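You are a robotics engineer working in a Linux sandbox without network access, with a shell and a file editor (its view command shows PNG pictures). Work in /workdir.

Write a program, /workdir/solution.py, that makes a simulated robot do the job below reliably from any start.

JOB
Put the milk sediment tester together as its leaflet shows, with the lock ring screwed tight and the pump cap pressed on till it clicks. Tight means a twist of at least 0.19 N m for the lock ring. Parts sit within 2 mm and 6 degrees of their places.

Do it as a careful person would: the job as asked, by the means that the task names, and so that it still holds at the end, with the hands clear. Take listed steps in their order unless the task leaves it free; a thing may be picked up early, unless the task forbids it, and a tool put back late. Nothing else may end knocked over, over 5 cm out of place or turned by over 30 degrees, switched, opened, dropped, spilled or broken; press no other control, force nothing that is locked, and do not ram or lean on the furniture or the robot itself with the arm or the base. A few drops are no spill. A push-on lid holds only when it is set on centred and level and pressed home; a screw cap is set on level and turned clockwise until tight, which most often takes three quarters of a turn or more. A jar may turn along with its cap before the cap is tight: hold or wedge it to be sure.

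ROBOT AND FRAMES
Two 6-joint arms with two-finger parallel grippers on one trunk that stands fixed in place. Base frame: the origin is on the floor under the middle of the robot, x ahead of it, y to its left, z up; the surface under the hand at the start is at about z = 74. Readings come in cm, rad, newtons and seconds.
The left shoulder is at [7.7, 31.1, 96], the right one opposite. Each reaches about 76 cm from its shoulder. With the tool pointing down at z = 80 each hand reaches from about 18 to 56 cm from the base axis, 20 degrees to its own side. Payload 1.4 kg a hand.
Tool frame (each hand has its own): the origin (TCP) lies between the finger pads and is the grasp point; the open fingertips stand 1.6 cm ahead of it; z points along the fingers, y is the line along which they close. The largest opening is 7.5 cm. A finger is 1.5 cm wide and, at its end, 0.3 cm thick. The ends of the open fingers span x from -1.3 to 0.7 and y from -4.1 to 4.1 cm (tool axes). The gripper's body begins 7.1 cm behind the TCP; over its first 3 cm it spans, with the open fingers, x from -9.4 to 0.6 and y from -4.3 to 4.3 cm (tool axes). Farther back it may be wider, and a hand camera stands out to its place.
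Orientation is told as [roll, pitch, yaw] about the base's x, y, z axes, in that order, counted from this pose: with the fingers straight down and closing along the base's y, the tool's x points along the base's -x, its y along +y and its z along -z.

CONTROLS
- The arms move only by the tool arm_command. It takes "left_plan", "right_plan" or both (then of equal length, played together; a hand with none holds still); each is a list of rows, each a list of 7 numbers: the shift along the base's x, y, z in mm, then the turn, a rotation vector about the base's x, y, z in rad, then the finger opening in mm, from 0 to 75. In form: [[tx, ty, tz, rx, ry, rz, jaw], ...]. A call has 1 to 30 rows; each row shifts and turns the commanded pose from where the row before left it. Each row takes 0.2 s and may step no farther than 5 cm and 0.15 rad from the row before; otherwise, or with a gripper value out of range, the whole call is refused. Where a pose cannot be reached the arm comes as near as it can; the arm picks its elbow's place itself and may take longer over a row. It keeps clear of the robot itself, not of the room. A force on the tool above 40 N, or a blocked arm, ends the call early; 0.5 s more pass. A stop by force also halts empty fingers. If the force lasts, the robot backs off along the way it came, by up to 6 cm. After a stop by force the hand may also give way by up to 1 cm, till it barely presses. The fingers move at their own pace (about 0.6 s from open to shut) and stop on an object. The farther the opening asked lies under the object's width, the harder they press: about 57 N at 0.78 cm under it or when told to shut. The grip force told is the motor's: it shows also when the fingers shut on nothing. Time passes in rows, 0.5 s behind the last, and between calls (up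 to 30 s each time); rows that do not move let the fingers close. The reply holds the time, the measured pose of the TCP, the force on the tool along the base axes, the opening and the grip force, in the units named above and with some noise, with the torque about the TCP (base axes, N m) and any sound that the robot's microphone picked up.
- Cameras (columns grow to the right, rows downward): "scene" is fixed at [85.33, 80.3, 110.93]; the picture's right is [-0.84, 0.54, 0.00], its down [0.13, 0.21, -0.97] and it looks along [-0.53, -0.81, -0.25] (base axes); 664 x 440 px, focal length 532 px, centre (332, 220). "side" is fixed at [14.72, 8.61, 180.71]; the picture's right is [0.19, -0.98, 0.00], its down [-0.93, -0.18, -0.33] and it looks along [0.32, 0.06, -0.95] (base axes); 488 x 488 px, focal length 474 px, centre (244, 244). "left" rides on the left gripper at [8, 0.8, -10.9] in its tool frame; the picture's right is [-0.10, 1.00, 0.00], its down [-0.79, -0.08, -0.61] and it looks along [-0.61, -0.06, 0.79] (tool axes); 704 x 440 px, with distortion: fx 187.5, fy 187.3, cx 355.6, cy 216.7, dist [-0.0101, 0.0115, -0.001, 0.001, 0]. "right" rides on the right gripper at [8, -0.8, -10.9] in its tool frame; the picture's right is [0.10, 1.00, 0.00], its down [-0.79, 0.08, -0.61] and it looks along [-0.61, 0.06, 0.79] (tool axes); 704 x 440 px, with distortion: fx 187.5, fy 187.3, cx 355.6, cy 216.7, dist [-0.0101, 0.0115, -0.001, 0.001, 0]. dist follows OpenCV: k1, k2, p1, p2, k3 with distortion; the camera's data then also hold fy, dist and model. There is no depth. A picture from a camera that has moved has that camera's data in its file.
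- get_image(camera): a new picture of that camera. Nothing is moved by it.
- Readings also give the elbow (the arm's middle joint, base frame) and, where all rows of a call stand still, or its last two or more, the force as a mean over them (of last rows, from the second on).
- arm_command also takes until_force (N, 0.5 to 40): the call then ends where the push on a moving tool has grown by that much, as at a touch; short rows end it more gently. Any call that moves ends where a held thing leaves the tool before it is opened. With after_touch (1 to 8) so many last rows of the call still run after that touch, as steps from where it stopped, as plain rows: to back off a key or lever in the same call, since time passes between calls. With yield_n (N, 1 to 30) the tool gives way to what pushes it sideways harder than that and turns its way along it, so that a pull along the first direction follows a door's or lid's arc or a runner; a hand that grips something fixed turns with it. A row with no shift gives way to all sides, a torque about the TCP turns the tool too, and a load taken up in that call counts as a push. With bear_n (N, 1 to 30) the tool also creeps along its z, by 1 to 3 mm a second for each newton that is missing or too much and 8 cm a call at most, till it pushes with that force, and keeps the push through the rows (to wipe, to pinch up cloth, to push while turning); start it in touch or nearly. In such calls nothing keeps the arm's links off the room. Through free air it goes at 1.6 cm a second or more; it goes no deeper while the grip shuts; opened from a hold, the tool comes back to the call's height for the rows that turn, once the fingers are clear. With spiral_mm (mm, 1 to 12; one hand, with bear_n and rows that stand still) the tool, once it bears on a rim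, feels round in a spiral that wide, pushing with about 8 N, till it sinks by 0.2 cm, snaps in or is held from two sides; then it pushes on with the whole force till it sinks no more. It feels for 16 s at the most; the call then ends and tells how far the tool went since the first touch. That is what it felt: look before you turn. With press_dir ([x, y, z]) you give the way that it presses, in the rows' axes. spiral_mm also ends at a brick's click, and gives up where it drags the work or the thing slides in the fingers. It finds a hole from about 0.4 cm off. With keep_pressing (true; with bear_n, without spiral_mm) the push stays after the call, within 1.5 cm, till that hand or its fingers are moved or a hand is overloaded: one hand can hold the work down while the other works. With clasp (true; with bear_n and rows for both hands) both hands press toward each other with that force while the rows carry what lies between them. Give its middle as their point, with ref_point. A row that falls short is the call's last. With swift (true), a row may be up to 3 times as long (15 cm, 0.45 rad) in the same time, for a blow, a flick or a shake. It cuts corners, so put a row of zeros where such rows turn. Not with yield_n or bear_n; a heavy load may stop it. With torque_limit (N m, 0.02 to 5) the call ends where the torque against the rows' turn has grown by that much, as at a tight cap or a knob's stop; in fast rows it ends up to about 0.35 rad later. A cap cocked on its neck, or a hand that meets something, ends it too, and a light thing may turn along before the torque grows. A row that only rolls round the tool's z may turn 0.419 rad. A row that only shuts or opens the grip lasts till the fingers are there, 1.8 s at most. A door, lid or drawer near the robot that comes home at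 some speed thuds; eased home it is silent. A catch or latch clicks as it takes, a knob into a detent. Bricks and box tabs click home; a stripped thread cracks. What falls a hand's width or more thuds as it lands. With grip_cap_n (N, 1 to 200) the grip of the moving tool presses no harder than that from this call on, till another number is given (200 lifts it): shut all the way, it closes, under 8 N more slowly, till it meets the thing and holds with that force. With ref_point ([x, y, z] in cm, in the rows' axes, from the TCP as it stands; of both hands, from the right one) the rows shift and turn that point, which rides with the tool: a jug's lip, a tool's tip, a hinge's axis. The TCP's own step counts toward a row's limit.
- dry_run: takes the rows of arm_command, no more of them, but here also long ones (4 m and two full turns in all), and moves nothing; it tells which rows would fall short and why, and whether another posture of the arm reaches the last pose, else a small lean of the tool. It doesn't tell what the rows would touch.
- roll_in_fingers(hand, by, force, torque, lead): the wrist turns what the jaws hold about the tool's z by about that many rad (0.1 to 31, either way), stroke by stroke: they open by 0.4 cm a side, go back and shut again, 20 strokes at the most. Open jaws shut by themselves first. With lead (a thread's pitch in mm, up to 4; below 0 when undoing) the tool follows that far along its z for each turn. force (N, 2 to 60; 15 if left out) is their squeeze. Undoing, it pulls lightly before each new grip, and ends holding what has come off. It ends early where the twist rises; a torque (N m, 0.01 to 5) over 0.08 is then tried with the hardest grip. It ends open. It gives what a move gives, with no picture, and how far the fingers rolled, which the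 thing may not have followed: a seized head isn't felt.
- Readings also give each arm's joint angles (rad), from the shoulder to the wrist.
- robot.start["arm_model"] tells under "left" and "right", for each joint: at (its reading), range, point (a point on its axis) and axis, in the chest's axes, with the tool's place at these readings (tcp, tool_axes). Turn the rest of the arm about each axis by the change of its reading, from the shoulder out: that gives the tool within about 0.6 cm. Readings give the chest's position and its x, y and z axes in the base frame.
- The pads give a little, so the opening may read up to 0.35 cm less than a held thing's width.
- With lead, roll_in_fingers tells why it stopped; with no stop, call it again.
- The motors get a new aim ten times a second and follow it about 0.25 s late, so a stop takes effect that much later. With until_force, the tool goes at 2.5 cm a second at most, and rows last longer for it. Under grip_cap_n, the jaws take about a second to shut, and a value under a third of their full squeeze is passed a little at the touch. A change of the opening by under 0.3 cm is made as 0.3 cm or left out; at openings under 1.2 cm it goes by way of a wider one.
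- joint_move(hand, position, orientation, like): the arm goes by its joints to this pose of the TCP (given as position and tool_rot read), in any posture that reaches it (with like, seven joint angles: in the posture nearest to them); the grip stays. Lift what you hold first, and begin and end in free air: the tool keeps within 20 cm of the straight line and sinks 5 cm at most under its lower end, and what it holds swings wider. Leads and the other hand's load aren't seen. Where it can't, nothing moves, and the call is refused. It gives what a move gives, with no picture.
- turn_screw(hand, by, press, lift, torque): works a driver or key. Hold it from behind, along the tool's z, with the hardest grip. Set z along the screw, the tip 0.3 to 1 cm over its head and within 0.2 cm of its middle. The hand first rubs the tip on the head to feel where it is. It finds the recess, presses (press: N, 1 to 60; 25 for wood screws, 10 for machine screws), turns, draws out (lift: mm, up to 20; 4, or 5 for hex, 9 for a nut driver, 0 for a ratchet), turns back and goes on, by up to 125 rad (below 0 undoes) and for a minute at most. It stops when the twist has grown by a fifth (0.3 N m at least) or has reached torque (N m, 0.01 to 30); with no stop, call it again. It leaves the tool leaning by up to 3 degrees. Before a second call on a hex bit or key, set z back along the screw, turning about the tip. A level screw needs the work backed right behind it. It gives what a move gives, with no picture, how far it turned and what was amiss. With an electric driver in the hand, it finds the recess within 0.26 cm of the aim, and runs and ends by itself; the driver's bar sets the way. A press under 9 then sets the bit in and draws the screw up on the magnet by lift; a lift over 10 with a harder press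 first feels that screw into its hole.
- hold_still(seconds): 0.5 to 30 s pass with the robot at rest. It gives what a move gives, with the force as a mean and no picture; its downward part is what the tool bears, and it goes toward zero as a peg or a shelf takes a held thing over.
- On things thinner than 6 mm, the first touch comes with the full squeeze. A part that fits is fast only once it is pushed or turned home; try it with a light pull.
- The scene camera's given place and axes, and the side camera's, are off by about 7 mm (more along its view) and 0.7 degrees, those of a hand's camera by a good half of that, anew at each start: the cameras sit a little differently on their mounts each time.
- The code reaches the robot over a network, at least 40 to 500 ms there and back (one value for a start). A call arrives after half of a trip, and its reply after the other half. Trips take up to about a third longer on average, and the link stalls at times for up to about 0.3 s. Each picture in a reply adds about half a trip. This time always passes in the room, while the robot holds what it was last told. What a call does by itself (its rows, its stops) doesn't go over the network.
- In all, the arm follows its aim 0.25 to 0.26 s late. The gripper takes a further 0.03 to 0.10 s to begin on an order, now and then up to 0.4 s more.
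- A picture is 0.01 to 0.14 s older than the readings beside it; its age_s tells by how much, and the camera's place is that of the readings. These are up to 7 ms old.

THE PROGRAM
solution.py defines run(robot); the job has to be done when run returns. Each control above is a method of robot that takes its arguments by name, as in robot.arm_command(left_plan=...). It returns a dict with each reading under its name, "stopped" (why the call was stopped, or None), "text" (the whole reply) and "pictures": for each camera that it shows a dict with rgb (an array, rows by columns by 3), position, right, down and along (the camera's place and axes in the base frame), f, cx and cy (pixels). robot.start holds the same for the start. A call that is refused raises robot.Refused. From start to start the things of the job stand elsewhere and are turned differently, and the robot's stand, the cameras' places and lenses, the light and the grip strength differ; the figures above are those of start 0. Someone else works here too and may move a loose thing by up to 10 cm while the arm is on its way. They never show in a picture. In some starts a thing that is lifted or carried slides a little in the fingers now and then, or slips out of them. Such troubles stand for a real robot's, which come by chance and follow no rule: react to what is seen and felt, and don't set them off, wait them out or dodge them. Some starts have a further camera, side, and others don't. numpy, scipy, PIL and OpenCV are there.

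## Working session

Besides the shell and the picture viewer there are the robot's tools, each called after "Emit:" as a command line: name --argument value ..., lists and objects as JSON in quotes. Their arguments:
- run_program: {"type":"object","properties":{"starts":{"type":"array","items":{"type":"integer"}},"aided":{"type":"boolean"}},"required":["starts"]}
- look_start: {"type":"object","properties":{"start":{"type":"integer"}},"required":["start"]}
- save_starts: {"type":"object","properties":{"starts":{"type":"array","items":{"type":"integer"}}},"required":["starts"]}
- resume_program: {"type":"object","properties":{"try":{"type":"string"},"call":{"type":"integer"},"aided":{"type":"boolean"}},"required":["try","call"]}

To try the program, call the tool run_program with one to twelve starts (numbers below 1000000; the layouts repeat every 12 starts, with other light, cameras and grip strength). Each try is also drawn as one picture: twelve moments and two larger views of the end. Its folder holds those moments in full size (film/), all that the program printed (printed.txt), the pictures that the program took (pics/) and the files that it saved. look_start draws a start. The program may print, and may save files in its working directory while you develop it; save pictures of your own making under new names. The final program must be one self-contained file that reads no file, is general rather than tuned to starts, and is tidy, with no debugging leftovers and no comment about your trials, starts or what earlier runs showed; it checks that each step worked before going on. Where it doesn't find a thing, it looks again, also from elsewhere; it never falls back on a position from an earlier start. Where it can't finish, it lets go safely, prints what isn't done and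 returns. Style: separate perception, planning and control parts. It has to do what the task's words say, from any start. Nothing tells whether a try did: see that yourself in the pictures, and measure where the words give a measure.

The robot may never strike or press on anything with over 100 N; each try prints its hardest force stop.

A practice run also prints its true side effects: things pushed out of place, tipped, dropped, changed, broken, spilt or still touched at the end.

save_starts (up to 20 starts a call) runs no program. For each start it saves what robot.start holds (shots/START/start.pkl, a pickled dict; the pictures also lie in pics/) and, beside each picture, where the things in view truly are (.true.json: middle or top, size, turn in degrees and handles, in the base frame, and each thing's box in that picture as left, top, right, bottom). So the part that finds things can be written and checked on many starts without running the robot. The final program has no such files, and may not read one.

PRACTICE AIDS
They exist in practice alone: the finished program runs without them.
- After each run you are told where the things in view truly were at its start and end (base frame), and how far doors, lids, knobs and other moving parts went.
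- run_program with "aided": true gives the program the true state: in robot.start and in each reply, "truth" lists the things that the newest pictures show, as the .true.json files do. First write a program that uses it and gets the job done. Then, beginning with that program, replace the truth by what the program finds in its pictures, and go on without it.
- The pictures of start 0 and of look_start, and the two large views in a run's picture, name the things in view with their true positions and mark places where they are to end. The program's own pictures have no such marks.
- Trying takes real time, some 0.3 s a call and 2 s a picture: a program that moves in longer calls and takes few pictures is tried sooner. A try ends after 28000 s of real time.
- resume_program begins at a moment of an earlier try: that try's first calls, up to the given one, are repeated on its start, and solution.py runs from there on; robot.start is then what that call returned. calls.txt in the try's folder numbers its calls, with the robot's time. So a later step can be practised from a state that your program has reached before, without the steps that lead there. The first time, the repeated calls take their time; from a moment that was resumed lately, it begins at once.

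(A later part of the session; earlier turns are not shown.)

```bash
cd /workdir; ls; wc -l src/*; cat w/build.sh; cat src/a_head.py src/b_models.py
```

```text
__pycache__
pics
runs
shots
solution.py
src
start0
w
   150 src/a_head.py
   360 src/b_models.py
   233 src/c_percept.py
   178 src/d_calib.py
   262 src/e_find.py
   193 src/e_state.py
   337 src/f_plan.py
   196 src/g_control.py
   381 src/h_job.py
  2290 total
#!/bin/bash
# build.sh final | dev [resume checkpoint] [extra file]
cd /workdir
cat src/*.py > solution.py
if [ "$1" = dev ]; then
  cat w/hooks.py >> solution.py
  [ -n "$3" ] && cat "$3" >> solution.py
  if [ -n "$2" ]; then echo "def run(robot): _run(robot,'$2')" >> solution.py; else echo "def run(robot): _run(robot)" >> solution.py; fi
fi
python3 -m py_compile solution.py
"""Assembles the milk sediment tester with a two-armed robot.

Lengths are in cm and angles in rad, in a frame in which the bench top is level at z = BENCH.

  Models      shapes of the parts, the tester's foot and the gripper
  Perception  self-calibration of the arms, finding the parts, measuring their poses
  Planning    kinematics, clearances, choice of grasps and paths
  Control     guarded moves, picking, fitting, screwing, pressing, and the job's sequence
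"""
import collections
import copy
import dataclasses
import functools
import itertools

import cv2
import numpy as np
from scipy.sparse.csgraph import dijkstra
from scipy.spatial import ConvexHull
from scipy.spatial.distance import cdist

BENCH = 74.0
HANDS = ("left", "right")
UP = np.array([0.0, 0.0, 1.0])
TOOL_DOWN = np.diag([-1.0, 1.0, -1.0])
deg = np.radians
norm = np.linalg.norm


def first(pair):
    return pair[0]


def unit(v):
    return v / np.maximum(norm(v, axis=-1, keepdims=True), 1e-12)


def rot(vector):
    return cv2.Rodrigues(np.asarray(vector, float))[0]


def rot_vector(R):
    v = np.array([R[2, 1] - R[1, 2], R[0, 2] - R[2, 0], R[1, 0] - R[0, 1]]) / 2
    s, c = norm(v), (np.trace(R) - 1) / 2
    if c < -0.99:
        return cv2.Rodrigues(R)[0].ravel()
    return v * (np.arctan2(s, c) / s if s > 1e-9 else 1.0)


def rot_between(a, b):
    """The least rotation that takes the unit vector a to b."""
    v = np.cross(a, b)
    if norm(v) < 1e-9:
        return np.eye(3) if a @ b > 0 else rot(np.pi * unit(np.cross(a, [0.3, 1.0, 0.1])))
    return rot(unit(v) * np.arctan2(norm(v), a @ b))


def angle_between(a, b):
    return np.arctan2(norm(np.cross(a, b)), a @ b)


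def orthonormal(M):
    u, _, vt = np.linalg.svd(M)
    return u @ vt


def axis_rot(k, angle):
    """The rotation about axis k (0, 1, 2 for x, y, z), for one angle or an array of them."""
    c, s, i, j = np.cos(angle), np.sin(angle), (k + 1) % 3, (k + 2) % 3
    R = np.zeros(np.shape(angle) + (3, 3))
    R[..., k, k], R[..., i, i], R[..., j, j], R[..., j, i], R[..., i, j] = 1, c, c, s, -s
    return R


def tool_axes(heading, tilt, lean=0.0):
    """Tool axes with the fingers tilted from straight down toward heading, and leaning sideways."""
    return axis_rot(2, heading) @ axis_rot(1, -tilt) @ axis_rot(0, lean) @ TOOL_DOWN


def heading_of(v):
    return np.arctan2(v[..., 1], v[..., 0])


def level(heading):
    """The horizontal unit vector with this heading."""
    return axis_rot(2, heading)[..., 0]


def wrapped(angle):
    return (angle + np.pi) % (2 * np.pi) - np.pi


def combinations(*values):
    """Every combination of the given values, as one flat array for each of them."""
    return [a.ravel() for a in np.meshgrid(*values, indexing="ij")]


def lattice(reach, step, axes=np.eye(3)):
    ticks = np.arange(-round(reach / step), round(reach / step) + 1) * step
    return np.array(combinations(*[ticks] * len(axes))).T @ np.asarray(axes)


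def times(R, v):
    return (R @ np.asarray(v, float)[..., None])[..., 0]


class Pose:
    """A rigid transform, or an array of them."""

    def __init__(self, p=(0, 0, 0), R=np.eye(3)):
        self.p, self.R = np.array(p, float), np.array(R, float)

    def __matmul__(self, other):
        return Pose(self.p + times(self.R, other.p), self.R @ other.R)

    def __getitem__(self, index):
        return Pose(self.p[index], self.R[index])

    @property
    def inverse(self):
        return Pose(-self.p @ self.R, self.R.T)

    @property
    def axis(self):
        return self.R[..., 2]

    def apply(self, X):
        if self.R.ndim == 2:
            return np.asarray(X) @ self.R.T + self.p
        return X @ self.R.swapaxes(1, 2) + self.p[:, None]

    def local(self, X):
        return (np.asarray(X) - self.p) @ self.R

    def shifted(self, shift):
        return Pose(self.p + shift, self.R)

    def turned(self, R, about):
        return Pose(about + times(R, self.p - about), R @ self.R)

    def stepped(self, step):
        return Pose(self.p + step[:3], rot(step[3:]) @ self.R)

    def minus(self, other):
        """The step (shift, rotation vector) that leads from other to this pose."""
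        return np.r_[self.p - other.p, rot_vector(self.R @ other.R.T)]


class Failure(Exception):
    """A step that did not work out."""


# ======================================================================================
# Models
# ======================================================================================

STEP, DARK_LINE = 0, 1  # kinds of edges in a picture


def edge_rows(points, tangents, kind=STEP, weight=1.0, label=0):
    """Edge samples as rows of point, tangent, kind, weight and label."""
    n = len(points)
    return np.c_[points, np.broadcast_to(tangents, (n, 3)), np.tile([kind, weight, label], (n, 1))]


def line_edge(a, b, spacing, **how):
    a, b = np.asarray(a, float), np.asarray(b, float)
    n = max(2, int(norm(b - a) / spacing))
    return edge_rows(a + (b - a) * ((np.arange(n) + 0.5) / n)[:, None], unit(b - a), **how)


def circle_edge(centre, u, v, radius, spacing, **how):
    n = int(np.clip(2 * np.pi * radius / spacing, 10, 120))
    t = (np.arange(n) * 2 * np.pi / n)[:, None]
    return edge_rows(centre + radius * (np.cos(t) * u + np.sin(t) * v), np.cos(t) * v - np.sin(t) * u, **how)


def grazing_normals(eye, point, direction, radius):
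    """Normals of a cylinder along its two outlines, as seen from the eye."""
    d = eye - point
    d = d - (d @ direction) * direction
    c = radius / max(norm(d), 1e-9)
    if c >= 1:
        return []
    u = unit(d)
    return [c * u + s * np.sqrt(1 - c * c) * np.cross(direction, u) for s in (1, -1)]


def outside(excess):
    """Signed distance from a box, given how far a point lies beyond each pair of its faces."""
    return norm(excess.clip(min=0), axis=-1) + excess.max(-1).clip(max=0)


class Convex:
    """A convex solid that may hide things from a camera."""

    def __init__(self, corners):
        self.planes = np.unique(ConvexHull(corners).equations.round(6), axis=0)

    def hides(self, X, eye, margin=0.0):
        start = X @ self.planes[:, :3].T + self.planes[:, 3] - margin
        rate = (eye - X) @ self.planes[:, :3].T
        t = -start / np.where(np.abs(rate) < 1e-9, 1e-9, rate)
        enter = np.where(rate < 0, t, 0).max(1).clip(min=0)
        leave = np.where(rate >= 0, t, 1).min(1).clip(max=1)
        return enter < leave


def box_corners(low, high):
    return np.array(list(itertools.product(*zip(low, high))), float)


class Turned:
    """A body of revolution about its z axis, with its foot at z = 0.

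    outline: its opaque cross-section as (r, z) corners; circles: (r, z, weight) of its rims;
    walls: (r, z0, z1, weight) of its outer walls; marks: (r, z) of printed rings; ball: (r, z, half height);
    creases: the share of its weight that a rim keeps where it lies between two visible faces.
    """
    CELL = 0.025

    def __init__(self, outline, circles, walls, marks=(), ball=None, creases=1.0):
        self.outline, self.circles, self.walls = np.array(outline, float), circles, walls
        self.marks, self.ball, self.creases = marks, ball, creases
        self.radius = self.outline[:, 0].max()
        self.height = max(self.outline[:, 1].max(), max(w[2] for w in walls), sum(ball[1:]) if ball else 0)
        self.drums = [w[:3] for w in walls]
        grid = np.zeros((int(self.height / self.CELL) + 6, int(self.radius / self.CELL) + 6), np.uint8)
        cv2.fillPoly(grid, [np.round(self.outline / self.CELL + [0, 2]).astype(np.int32)], 1)
        if ball:
            r, z, half = (round(size / self.CELL) for size in ball)
            cv2.ellipse(grid, (0, z + 2), (r, half), 0, 0, 360, 1, -1)
        self.solid = cv2.erode(grid, np.ones((3, 3), np.uint8)).astype(bool)

    def hides(self, X, eye):
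        centre, reach = UP * self.height / 2, np.hypot(self.radius, self.height / 2)
        ray = unit(eye - X)
        middle = ((centre - X) * ray).sum(1)
        half = np.sqrt((reach ** 2 - ((centre - X) ** 2).sum(1) + middle ** 2).clip(min=0))
        near, far = (middle - half).clip(min=0.06), np.minimum(middle + half, norm(eye - X, axis=1))
        hidden, test = np.zeros(len(X), bool), np.flatnonzero(far > near)
        if len(test):
            t = near[test, None] + (far - near)[test, None] * np.linspace(0, 1, 48) ** 1.5
            P = X[test, None] + t[..., None] * ray[test, None]
            i = np.round(P[..., 2] / self.CELL + 2).astype(int).clip(0, self.solid.shape[0] - 1)
            j = np.round(np.hypot(P[..., 0], P[..., 1]) / self.CELL).astype(int).clip(0, self.solid.shape[1] - 1)
            hidden[test] = self.solid[i, j].any(1)
        return hidden

    def gap(self, X):
        """Distance of points from the body, taken as solid within its walls."""
        r, z = np.hypot(X[..., 0], X[..., 1]), X[..., 2]
        gaps = [outside(np.stack([r - radius, np.maximum(z0 - z, z - z1)], -1)) for radius, z0, z1 in self.drums]
        if self.ball:
            gaps.append(np.hypot(r, (np.abs(z - self.ball[1]) - self.ball[2] + self.ball[0]).clip(min=0)) - self.ball[0])
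        return np.min(gaps, 0)

    def edges(self, eye, spacing):
        ex, ey = np.eye(3)[:2]
        rows = [circle_edge(UP * z, ex, ey, r, spacing, weight=w, label=k) for k, (r, z, w) in enumerate(self.circles)]
        for rim in rows:
            facing = (eye - rim[:, :3]) * (rim[:, :3] - UP * self.height / 2)
            rim[(facing[:, :2].sum(1) > 0) & (facing[:, 2] > 0), 7] *= self.creases
        rows += [circle_edge(UP * z, ex, ey, r, spacing, kind=DARK_LINE, label=20 + k) for k, (r, z) in enumerate(self.marks)]
        for k, (r, z0, z1, w) in enumerate(self.walls):
            rows += [line_edge(r * n + UP * z0, r * n + UP * z1, spacing, weight=w, label=40 + k)
                     for n in grazing_normals(eye, np.zeros(3), UP, r)]
        if self.ball:
            sizes, centre = np.array(self.ball)[[0, 0, 2]], UP * self.ball[1]
            toward = (eye - centre) / sizes
            c, R = min(1 / norm(toward), 0.99), sizes[:, None] * rot_between(UP, unit(toward))
            rows.append(circle_edge(centre + c * R[:, 2], R[:, 0], R[:, 1], np.sqrt(1 - c * c), spacing / sizes[0], label=60))
        rows = np.vstack(rows)
        return rows[~self.hides(rows[:, :3], eye)]


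class Block:
    """A box with rounded edges, standing on z = 0, centred on the z axis."""

    def __init__(self, size, rounding, creases, foot=1.0):
        self.half, self.rounding, self.creases, self.foot = np.array(size) / 2, rounding, creases, foot
        self.centre = UP * size[2] / 2
        inner = self.half - 0.3 * rounding - 0.03
        self.solid = Convex(box_corners(self.centre - inner, self.centre + inner))

    def hides(self, X, eye):
        return self.solid.hides(X, eye)

    def gap(self, X):
        return outside(np.abs(X - self.centre) - self.half)

    def edges(self, eye, spacing):
        rows, core, axes = [], self.half - self.rounding, np.eye(3)
        for k, si, sj in itertools.product(range(3), (1, -1), (1, -1)):
            a, b, along = si * axes[(k + 1) % 3], sj * axes[(k + 2) % 3], axes[k]
            middle = self.centre + (a + b) * core
            normals = [n for n in grazing_normals(eye, middle, along, self.rounding) if n @ a >= 0 and n @ b >= 0]
            weight = self.foot if (a + b)[2] < 0 else 1.0
            label = k + 3 * int((a + b)[2] < 0)
            if not normals and self.creases and min((eye - middle) @ a, (eye - middle) @ b) > 0:
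                normals, weight, label = [unit(a + b)], self.creases, label + 6
            for n in normals:
                point, length = middle + self.rounding * n, core[k] - 0.2
                if length > 0.3:
                    rows.append(line_edge(point - length * along, point + length * along, spacing, weight=weight, label=label))
        return np.vstack(rows) if rows else np.zeros((0, 9))


class Group:
    """Several shapes, each at its own offset."""

    def __init__(self, *members):
        self.members = [(shape, np.array(offset, float)) for shape, offset in members]

    def hides(self, X, eye, but=None):
        hidden = np.zeros(len(X), bool)
        for k, (shape, offset) in enumerate(self.members):
            if k != but:
                hidden |= shape.hides(X - offset, eye - offset)
        return hidden

    def gap(self, X):
        return np.min([shape.gap(X - offset) for shape, offset in self.members], 0)

    def edges(self, eye, spacing):
        parts = []
        for k, (shape, offset) in enumerate(self.members):
            rows = shape.edges(eye - offset, spacing)
            rows[:, :3] += offset
            rows[:, 8] += 100 * k
            parts.append(rows[~self.hides(rows[:, :3], eye, but=k)])
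        return np.vstack(parts)


def tube(inner, outer, height):
    return [(inner, 0), (outer, 0), (outer, height), (inner, height)]


def plain_disc(radius, height, foot, creases):
    return Turned(tube(0, radius, height), [(radius, height, 1), (radius, 0, foot)], [(radius, 0, height, 1)], creases=creases)


# The tester's foot, with x toward the leaflet, and the tray that stands beside it.
NECK_TOP = 7.0
NECK = Turned(tube(1.6, 2.33, 2.4), [(2.34, 2.4, 1), (1.58, 2.4, 1)], [(2.33, 0.2, 2.2, 0.7)])
FOOT = Group((Block((11.87, 13.8, 0.8), 0.1, 0.25, 0.4), (0, 0, 0)),
             (Block((8.2, 8.2, 3.58), 0.6, 0, 0.7), (0, 0, 0.8)),
             (NECK, (0, 0, 4.6)))
POST = Turned(tube(0, 1.1, 1.6), [(1.1, 0, 0.3), (1.1, 1.56, 0.2)], [(1.1, 0, 1.6, 0.7)])
CUP = Turned(tube(1.5, 2.0, 1.6), [(2.0, 1.6, 0.5), (1.5, 1.6, 0.5)], [(2.0, 0, 1.6, 0.7)])
TRAY = Group((Block((21, 8.05, 0.65), 0.08, 0.5, 0.7), (0, 0, 0.03)),
             (POST, (-7, 0, 0.6)), (POST, (0, 0, 0.6)), (CUP, (7, 0, 0.6)))
TRAY_BESIDE_FOOT = Pose((-2, 14, 0))
FLAT_TOPS = {FOOT: (0.83, 4.41), TRAY: (0.68, 2.2)}  # the heights at which a loose part may lie on them
LEAFLET_WIDTH = 44

INSERT = Turned([(0.5, 0), (1.55, 0), (1.55, 1.2), (2.25, 1.2), (2.25, 2.3), (1.8, 2.3), (1.8, 1.9), (0.5, 1.9)],
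                [(2.24, 2.3, 1), (1.83, 2.27, 0.6), (2.25, 1.2, 1), (1.55, 0.03, 0.7), (0.5, 1.9, 0.5), (0.5, 0, 0.5)],
                [(2.24, 1.2, 2.3, 1), (1.55, 0, 1.2, 1)])
SIEVE = plain_disc(1.73, 1.0, 0.6, 1)
SEAL = Turned(tube(1.8, 2.25, 1.4), [(2.24, 1.36, 1), (1.8, 1.38, 0.7), (2.24, 0.04, 1), (1.8, 0.04, 1)], [(2.25, 0, 1.4, 1)])
PAD = plain_disc(1.7, 0.4, 1, 0.3)
BARREL = Turned([(1.3, 0), (1.65, 0), (1.65, 0.4), (2.25, 0.4), (2.25, 0.8), (1.3, 0.8)],
                [(2.23, 0.8, 1), (1.31, 0.82, 0.8), (2.24, 0.4, 0.7), (1.65, 0, 0.4), (1.85, 10, 0.7)],
                [(2.25, 0.4, 0.8, 1), (1.87, 1.0, 10, 0.6), (1.65, 0, 0.4, 0.3)],
                marks=[(1.88, 4 + 1.5 * k) for k in range(4)])
LOCK = Turned([(2.4, 0), (2.88, 0), (2.88, 4.5), (1.96, 4.5), (1.96, 4.0), (2.4, 4.0)],
              [(2.85, 4.5, 1), (1.95, 4.5, 1), (2.88, 0.03, 1), (2.42, 0, 0.5)], [(2.89, 0, 4.3, 1)], marks=[(2.87, 4.0)])
CAP = Turned([(1.95, 0), (2.37, 0), (2.37, 1.9), (0.8, 1.9), (0.8, 3.5), (0, 3.5), (0, 1.2), (1.95, 1.2)],
             [(2.37, 0, 1), (2.37, 1.9, 0.8), (1.97, 0, 0.3)], [(2.37, 0, 1.9, 1)], ball=(2.45, 5.39, 2.73))


@dataclasses.dataclass
class Grip:
    """How a part is held."""
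    width: float
    force: float  # N
    depth: float  # of the part's axis in the fingers
    low: float  # how far down on the part the fingertips reach
    angle: float  # the best one between the fingers and the part's axis, in degrees
    low_inverted: float = None  # like low, for a part that may come to stand on its head


@dataclasses.dataclass
class Gate:
    """A narrow place on a part's way down: own (a height on the part) passes height on its mate, and depth more."""
    mate: object
    height: float
    depth: float
    play: float = 0.07
    own: float = 0.0


def beads(*knots):
    """Overlapping spheres (x, y, z, r) along a line through the given ones."""
    rows = [np.array(knots[0], float)[None]]
    for a, b in zip(np.array(knots, float), np.array(knots[1:], float)):
        n = int(np.ceil(norm(b[:3] - a[:3]) / (0.35 + 0.6 * (a[3] + b[3]))))
        rows.append(np.linspace(a, b, n + 1)[1:])
    return np.vstack(rows)


class Gripper:
    """The hand at one opening, in its tool frame."""
    CORNER = np.array([0.6, 0.0, 1.6])  # of a fingertip, on the side of the camera
    OUTLINE = ([(0.6, 0.29, 1.5), (0.6, 0.51, 0.3), (0.6, 0.67, -0.7), (0.6, 1.0, -1.7), (0.6, 2.22, -4.6)],
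               [(-0.6, 0.02, 1.5), (-1.23, 0.01, 0.8), (-1.98, 0.03, 0), (-4.68, 0.21, -3)],
               [(0.6, 0.06, 1.6), (0.6, 0.18, 1.6)])  # of a finger: its outer edge, its inner edge and its tip
    FINGER = np.vstack([beads((0.48, 0, 1.48, 0.12), (0.3, 0, -0.7, 0.3), (-0.6, 0, -5.6, 1.2), (-8.2, 0, -5.9, 1.2)),
                        beads((0, 0, 1.48, 0.12), (-0.6, 0, 1.48, 0.12), (-2.4, 0, -0.8, 0.3), (-5.6, 0, -4.2, 0.8)),
                        beads((-0.8, 0, 0, 0.25), (-3.0, 0, -4.0, 0.9))])
    BODY = np.vstack([*(beads((-0.9, y, -8.3, 1.5), (-7.9, y, -8.3, 1.5)) for y in (-3, 0, 3)),
                      beads((-4.4, 0, -12, 3), (-4.4, 0, -17, 3)),
                      beads((0, 0, -12, 0.7), (7, 0, -12, 0.7)), [(8.7, 0, -11.8, 1.7)]])

    def __init__(self, opening):
        self.half = h = opening / 2
        tip = box_corners((-0.65, 0, 1.55), (0.6, 0.28, 1.6))
        neck = box_corners((-2.7, 0.05, -0.75), (0.6, 0.68, -0.7))
        root = [(-5.5, 0.2, -3.7), *box_corners((-9.2, 0.2, -7), (0.6, 2.5, -5.2))]
        self.pieces = [Convex((np.array(piece) + (0, h, 0)) * (1, side, 1)) for piece in ([*tip, *neck], [*neck, *root]) for side in (1, -1)]
        self.pieces += [Convex(box_corners((-9.4, -4.6, -9.5), (0.7, 4.6, -5.7))), Convex(box_corners((-7.3, -3, -22), (-1.5, 3, -9)))]
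        finger = self.FINGER + np.outer(h + self.FINGER[:, 3], (0, 1, 0, 0))
        self.spheres = np.vstack([finger, finger * (1, -1, 1, 1), self.BODY])
        self.spheres[:, 3] += np.minimum(0.07 * norm(self.spheres[:, [0, 2]] - (0, 1.6), axis=1), 0.8)

    def hides(self, X, eye, margin=0.1):
        return np.any([piece.hides(X, eye, margin) for piece in self.pieces], 0)

    def edges(self, eye, spacing):
        """The fingers' outline as the hand's own camera sees it."""
        lines = [(np.array(line) + (0, self.half, 0)) * (1, side, 1) for line in self.OUTLINE for side in (1, -1)]
        return np.vstack([line_edge(a, b, spacing) for line in lines for a, b in zip(line, line[1:])])


class Arm:
    """Kinematics of one arm: a swivel, three parallel hinges, a sideways hinge and a roll."""
    STIFFNESS = np.array([80, 80, 80, 10, 10, 10.0])  # N m per rad

    def __init__(self, model, chest):
        used = [0, 1, 3, 4, 5, 6]
        at, point = np.array(model["at"])[used], np.array(model["point"])[used] + chest
        self.limits = np.array(model["range"])[used]
        self.base = point[0] * (1, 1, 0)
        tool = Pose(np.array(model["tcp"]) + chest, orthonormal(np.array(model["tool_axes"]).T))
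        wrist = point[5] + ((point[4] - point[5]) @ tool.axis) * tool.axis
        self.wrist_in_tool = tool.local(wrist)
        chain = np.array([((p - self.base) @ level(heading_of(wrist - self.base)), p[2]) for p in (*point[1:4], wrist)])
        self.shoulder, links = chain[0], np.diff(chain, axis=0)
        self.lengths = norm(links, axis=1)
        self.slants = wrapped(np.arctan2(*links.T) - np.cumsum(at[1:4]))

    def joint_points(self, q):
        """Shoulder, elbow, the wrist's hinge and the wrist's middle."""
        angles = np.cumsum(q[..., 1:4], -1) + self.slants
        links = self.lengths[:, None] * np.stack([np.sin(angles), np.cos(angles)], -1)
        chain = self.shoulder + np.concatenate([0 * links[..., :1, :], np.cumsum(links, -2)], -2)
        return self.base + chain[..., :1] * level(q[..., :1]) + chain[..., 1:] * UP

    def hinge_axes(self, q):
        return axis_rot(2, q[..., 0]) @ axis_rot(1, q[..., 1:4].sum(-1) - np.pi)

    def forward(self, q):
        R = self.hinge_axes(q) @ axis_rot(0, np.pi / 2 - q[..., 4]) @ axis_rot(2, -q[..., 5]) @ TOOL_DOWN
        return Pose(self.joint_points(q)[..., 3, :] - times(R, self.wrist_in_tool), R)

    def inverse(self, pose):
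        """Joint angles for the pose, with the elbow up; out of reach they have the arm stretched."""
        wrist = pose.p + times(pose.R, self.wrist_in_tool) - self.base
        swivel = heading_of(wrist)
        M = axis_rot(2, -swivel) @ pose.R @ TOOL_DOWN
        pitch = np.arctan2(M[..., 0, 2], M[..., 2, 2]) + np.pi
        upper, fore, last = self.lengths
        r = np.hypot(wrist[..., 0], wrist[..., 1]) - self.shoulder[0] - last * np.sin(pitch + self.slants[2])
        z = wrist[..., 2] - self.shoulder[1] - last * np.cos(pitch + self.slants[2])
        bend = np.arccos(((r * r + z * z - upper ** 2 - fore ** 2) / (2 * upper * fore)).clip(-1, 1))
        lift = np.arctan2(r, z) - np.arctan2(fore * np.sin(bend), upper + fore * np.cos(bend))
        second, third = lift - self.slants[0], lift + bend - self.slants[1]
        return np.stack([swivel, second, third - second, pitch - third,
                         np.pi / 2 + np.arcsin(M[..., 1, 2].clip(-1, 1)), -np.arctan2(M[..., 1, 0], M[..., 1, 1])], -1)

    def leeway(self, q):
        """How far the joints are from their nearest limit; the elbow must stay well bent."""
        to_limits = np.minimum(q - self.limits[:, 0], self.limits[:, 1] - q).min(-1)
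        return np.minimum(to_limits, 0.5 * (q[..., 2] - deg(28)))

    def axes(self, q):
        """The joints' axes and a point on each."""
        hinge, points = self.hinge_axes(q), self.joint_points(q)
        axes = np.stack([UP + 0 * hinge[..., 0], *[hinge[..., 1]] * 3, -hinge[..., 0], self.forward(q).axis], -2)
        return axes, np.concatenate([self.base + 0 * points[..., :1, :], points, points[..., 3:, :]], -2)

    def jacobian(self, q, point):
        axes, through = self.axes(q)
        return np.vstack([np.cross(axes, point - through).T, axes.T])

    def weight_torques(self, q):
        """Roughly what the arm's own weight asks of each joint, in N m."""
        (axes, at), tool = self.axes(q), self.forward(q)
        masses = [(1.0, at[..., 1:3, :].mean(-2), 1), (1.0, at[..., 2:4, :].mean(-2), 2), (0.4, at[..., 3, :], 2),
                  (0.4, at[..., 4, :], 4), (0.7, tool.p + times(tool.R, (-4, 0, -10)), 5)]
        return sum(0.098 * mass * (np.cross(UP, middle[..., None, :] - at) * axes).sum(-1) * (np.arange(6) <= last)
                   for mass, middle, last in masses)

    def link_spheres(self, q):
        """Spheres round the forearm and the wrist's motors: their middles and radii."""
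        _, elbow, hinge, wrist = np.moveaxis(self.joint_points(q), -2, 0)
        outward = self.hinge_axes(q)[..., 0]
        middles = [elbow + t * (hinge - elbow) for t in (0, 0.25, 0.5, 0.75, 1)] + [wrist + 3 * outward, wrist + 6 * outward]
        return np.stack(middles, -2), np.array([6, 6, 6, 6, 5.5, 4.2, 4.2])
```

```bash
cd /workdir; cat src/c_percept.py
```

```text
# ======================================================================================
# Perception: pictures and the fitting of shapes to their edges
# ======================================================================================

class Estimate:
    """A pose to be refined, with what was believed of it before."""
    size = 6

    def __init__(self, pose):
        self.pose, self.prior, self.information = pose, None, None

    def believe(self, shift, turn, axes=np.eye(3), pose=None):
        """Take pose (else the present one) as a prior, with these deviations along and about the axes."""
        frame = np.kron(np.eye(2), axes)
        self.prior = pose or self.pose
        self.information = frame * np.r_[np.broadcast_to(shift, 3), np.broadcast_to(turn, 3)] ** -2.0 @ frame.T
        return self

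    def error(self):
        return self.pose.minus(self.prior)

    def step(self, delta):
        self.pose = self.pose.stepped(delta)


class Body(Estimate):
    def __init__(self, shape, pose):
        super().__init__(pose)
        self.shape = shape

    def hides(self, X, eye):
        return self.shape.hides(self.pose.local(X), self.pose.local(eye))

    def gap(self, X):
        return self.shape.gap(self.pose.local(X))


class View(Estimate):
    """A picture with the pose of its camera (x right, y down, z along)."""
    blockers = ()

    def __init__(self, picture):
        axes = orthonormal(np.array([picture["right"], picture["down"], picture["along"]], float).T)
        super().__init__(Pose(picture["position"], axes))
        self.rgb = np.ascontiguousarray(picture["rgb"], np.uint8)
        self.focal = np.array([picture["f"], picture.get("fy", picture["f"])], float)
        self.centre = np.array([picture["cx"], picture["cy"]], float)
        self.dist = np.array(picture.get("dist", np.zeros(5)), float)

    def image(self):
        return self.rgb.astype(np.float32)

    def field(self):
        return edge_field(self.image, 0.9)

    def bench_colour(self):
        X = lattice(1, 0.05, [(14, 0, 0), (0, 36, 0)]) + (47, -4, BENCH)
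        colours = self.sample(self.project(X[self.sees(X)]), method=cv2.INTER_LINEAR) if self.sees(X).any() else self.image[0]
        green = colours[:, 1] > 1.05 * np.maximum(colours[:, 0], colours[:, 2])
        return np.median(colours[green] if green.sum() > 20 else colours, 0) + 1

    def project(self, X):
        P = self.pose.local(X)
        z = np.maximum(P[..., 2], 0.05)
        x, y = P[..., 0] / z, P[..., 1] / z
        k1, k2, p1, p2, k3 = self.dist
        r2 = np.minimum(x * x + y * y, 5.0)
        k = 1 + r2 * (k1 + r2 * (k2 + r2 * k3))
        u = x * k + 2 * p1 * x * y + p2 * (r2 + 2 * x * x)
        v = y * k + 2 * p2 * x * y + p1 * (r2 + 2 * y * y)
        return np.stack([u, v], -1) * self.focal + self.centre

    def normalised(self, pixels):
        K = np.array([[self.focal[0], 0, self.centre[0]], [0, self.focal[1], self.centre[1]], [0, 0, 1]])
        points = np.asarray(pixels, float).reshape(-1, 1, 2)
        return cv2.undistortPointsIter(points, K, self.dist, None, None, (3, 30, 1e-9)).reshape(-1, 2)

    def frames(self, X, border=4):
        uv, (rows, columns) = self.project(X), self.rgb.shape[:2]
        inside = (uv > border).all(-1) & (uv < [columns - 1 - border, rows - 1 - border]).all(-1)
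        return inside & (self.pose.local(X)[..., 2] > 1.0)

    def sees(self, X, scene=()):
        """Which points lie in the picture and are hidden neither by a hand nor by the scene."""
        seen = self.frames(X)
        for thing in [*self.blockers, *scene]:
            if seen.any():
                seen[seen] = ~thing.hides(X[seen], self.pose.p)
        return seen

    def pixel_size(self, X):
        return max(self.pose.local(X)[2], 0.4 * norm(X - self.pose.p)) / self.focal[0]

    def sample(self, uv, image=None, method=cv2.INTER_CUBIC):
        image = self.image if image is None else image
        flat = uv.reshape(-1, 2).clip(-99, 9999).astype(np.float32)
        grid = np.r_[flat, np.zeros((-len(flat) % 256, 2), np.float32)].reshape(-1, 256, 2)
        values = cv2.remap(image, grid, None, method, borderMode=cv2.BORDER_REPLICATE)
        return values.reshape(grid.shape[0] * 256, -1)[:len(flat)].reshape(*uv.shape[:-1], -1)


def edge_field(image, blur, faint=0.16):
    """Per pixel the direction of the edge as (cos 2a, sin 2a), fading to zero where there is none."""
    smooth = cv2.GaussianBlur(np.sqrt(image.clip(min=0) + 10), (0, 0), blur)
    gx, gy = cv2.Sobel(smooth, -1, 1, 0, scale=0.125), cv2.Sobel(smooth, -1, 0, 1, scale=0.125)
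    xx, yy, xy = (gx * gx).sum(2), (gy * gy).sum(2), (gx * gy).sum(2)
    energy = xx + yy + 1e-9
    gain = 1 / (energy + faint * np.sqrt(energy) + faint ** 2 / 2)
    return np.dstack([(xx - yy) * gain, 2 * xy * gain])


class Outline:
    """The edges of a body that a view should show."""

    def __init__(self, view, body, scene=(), spacing=2.0):
        eye = body.pose.local(view.pose.p)
        rows = body.shape.edges(eye, spacing * view.pixel_size(body.pose.p))
        if len(rows):
            rows = rows[view.sees(body.pose.apply(rows[:, :3]), [b for b in scene if b is not body])]
        self.view, self.body = view, body
        self.points, self.tangents, self.kind, self.weight, self.label = rows[:, :3], rows[:, 3:6], *rows[:, 6:].T

    def place(self):
        """The samples in the world, their pixels and their normals in the picture."""
        X = self.body.pose.apply(self.points)
        uv = self.view.project(X)
        t = unit(self.view.project(X + 0.01 * self.tangents @ self.body.pose.R.T) - uv)
        return X, uv, np.c_[t[:, 1], -t[:, 0]]

    def support(self, shifts=None):
        """Sum of the picture's agreement with the samples, for each shift of the body, and its most."""
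        shifts = np.zeros((1, 3)) if shifts is None else shifts
        if not len(self.points):
            return np.zeros(len(shifts)), 0.0
        X, _, n = self.place()
        field = self.view.sample(self.view.project(X + shifts[:, None]), self.view.field, cv2.INTER_LINEAR)
        wanted = np.c_[n[:, 0] ** 2 - n[:, 1] ** 2, 2 * n[:, 0] * n[:, 1]] * self.weight[:, None]
        return (field * wanted).sum((1, 2)), self.weight.sum()

    def cede(self, rival):
        """Give up the samples that fall on the edges of another outline."""
        if len(self.points) and len(rival.points):
            (_, uv, n), (_, rival_uv, rival_n) = self.place(), rival.place()
            across = n @ rival_uv.T - (n * uv).sum(1)[:, None]
            self.weight = self.weight * ~((cdist(uv, rival_uv) < 2.5) & (np.abs(across) < 1.1) & (np.abs(n @ rival_n.T) > 0.95)).any(1)

    def search(self, reach):
        """Look across each sample, up to reach pixels, for the picture's edge."""
        _, uv, n = self.place()
        s = np.arange(-reach - 3.0, reach + 3.01, 0.5)
        along = np.c_[-n[:, 1], n[:, 0]]
        pixels = uv[:, None, None] + s[:, None, None] * n[:, None, None] + np.array([-1, 0, 1])[:, None] * along[:, None, None]
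        profile = self.view.sample(pixels).mean(2)
        x = np.arange(-4, 5) * 0.5
        bell = np.exp(-x * x / (2 * 0.65 ** 2))
        slope = x * bell / (x * x * bell).sum()
        trough = (x * x - (x * x * bell).sum() / bell.sum()) * bell
        windows = np.lib.stride_tricks.sliding_window_view(profile, 9, axis=1)
        response = np.where(self.kind[:, None] == DARK_LINE,
                            (windows.mean(2) @ (4 * trough / np.abs(trough).sum())).clip(min=0),
                            norm(windows @ slope, axis=2))
        s, before, here, after = s[5:-5], response[:, :-2], response[:, 1:-1], response[:, 2:]
        peak = (here >= before) & (here > after)
        merit = peak * np.sqrt(here) * np.exp(-0.5 * (s / (0.6 * reach + 0.3)) ** 2)
        i, k = np.arange(len(uv)), merit.argmax(1)
        bend = np.minimum(before[i, k] - 2 * here[i, k] + after[i, k], -1e-6)
        offset = s[k] + 0.25 * ((before[i, k] - after[i, k]) / bend).clip(-1, 1)
        strength = here[i, k] * peak[i, k]
        self.found = uv + offset[:, None] * n
        self.trust = self.weight * strength ** 2 / (strength ** 2 + 9.0 ** 2)
        self.scale = 0.3 * reach + 0.05

    def misses(self):
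        _, uv, n = self.place()
        return ((self.found - uv) * n).sum(1)

    def linearise(self):
        X, uv, n = self.place()
        miss = ((self.found - uv) * n).sum(1)
        a = np.stack([((self.view.project(X + 0.01 * e) - uv) * n).sum(1) for e in np.eye(3)], 1) / 0.01
        w = np.sqrt(self.trust / (1 + (miss / self.scale) ** 2) ** 2) / 0.6
        J = np.c_[a, np.cross(X - self.body.pose.p, a), -a, -np.cross(X - self.view.pose.p, a)] * w[:, None]
        return [self.body, self.view], J.T @ J, -J.T @ (miss * w)


def solve_step(free, factors):
    """One Gauss-Newton step on the free estimates; gives the covariance of each."""
    ends = np.cumsum([e.size for e in free])
    span = {id(e): np.arange(end - e.size, end) for e, end in zip(free, ends)}
    H, g = 1e-4 * np.eye(ends[-1]), np.zeros(ends[-1])
    for e in free:
        if e.information is not None:
            H[np.ix_(span[id(e)], span[id(e)])] += e.information
            g[span[id(e)]] += e.information @ e.error()
    for factor in factors:
        members, Hf, gf = factor.linearise()
        index = np.concatenate([span.get(id(e), np.full(e.size, -1)) for e in members])
        own = np.flatnonzero(index >= 0)
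        H[np.ix_(index[own], index[own])] += Hf[np.ix_(own, own)]
        g[index[own]] += gf[own]
    covariance = np.linalg.inv(H)
    delta = -covariance @ g
    for e in free:
        e.step(delta[span[id(e)]])
        e.covariance = covariance[np.ix_(span[id(e)], span[id(e)])]


def fit(views, bodies, free, reaches=(3, 2, 1.5), scene=(), factors=()):
    """Move the free views and bodies until the bodies' edges lie on those in the pictures."""
    scene = [*bodies, *(b for b in scene if b not in bodies)]
    outlines = []
    for k, reach in enumerate(reaches):
        if k == 0 or reaches[k - 1] > 2:
            outlines = [Outline(v, b, scene) for v in views for b in bodies]
            outlines = [o for o in outlines if len(o.points) > 3]
        for outline in outlines:
            outline.search(reach)
        for _ in range(3):
            solve_step(free, [*outlines, *factors])
    return outlines


def agreement(views, body, scene=(), shifts=None):
    """How well the pictures bear out a body's edges (about 0 to 0.8), and on how many samples."""
    results = [Outline(v, body, scene, 3.0).support(shifts) for v in views]
    count = sum(r[1] for r in results)
    score = sum(r[0] for r in results) / (count + 5.0)
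    return (score[0] if shifts is None else score), count
```

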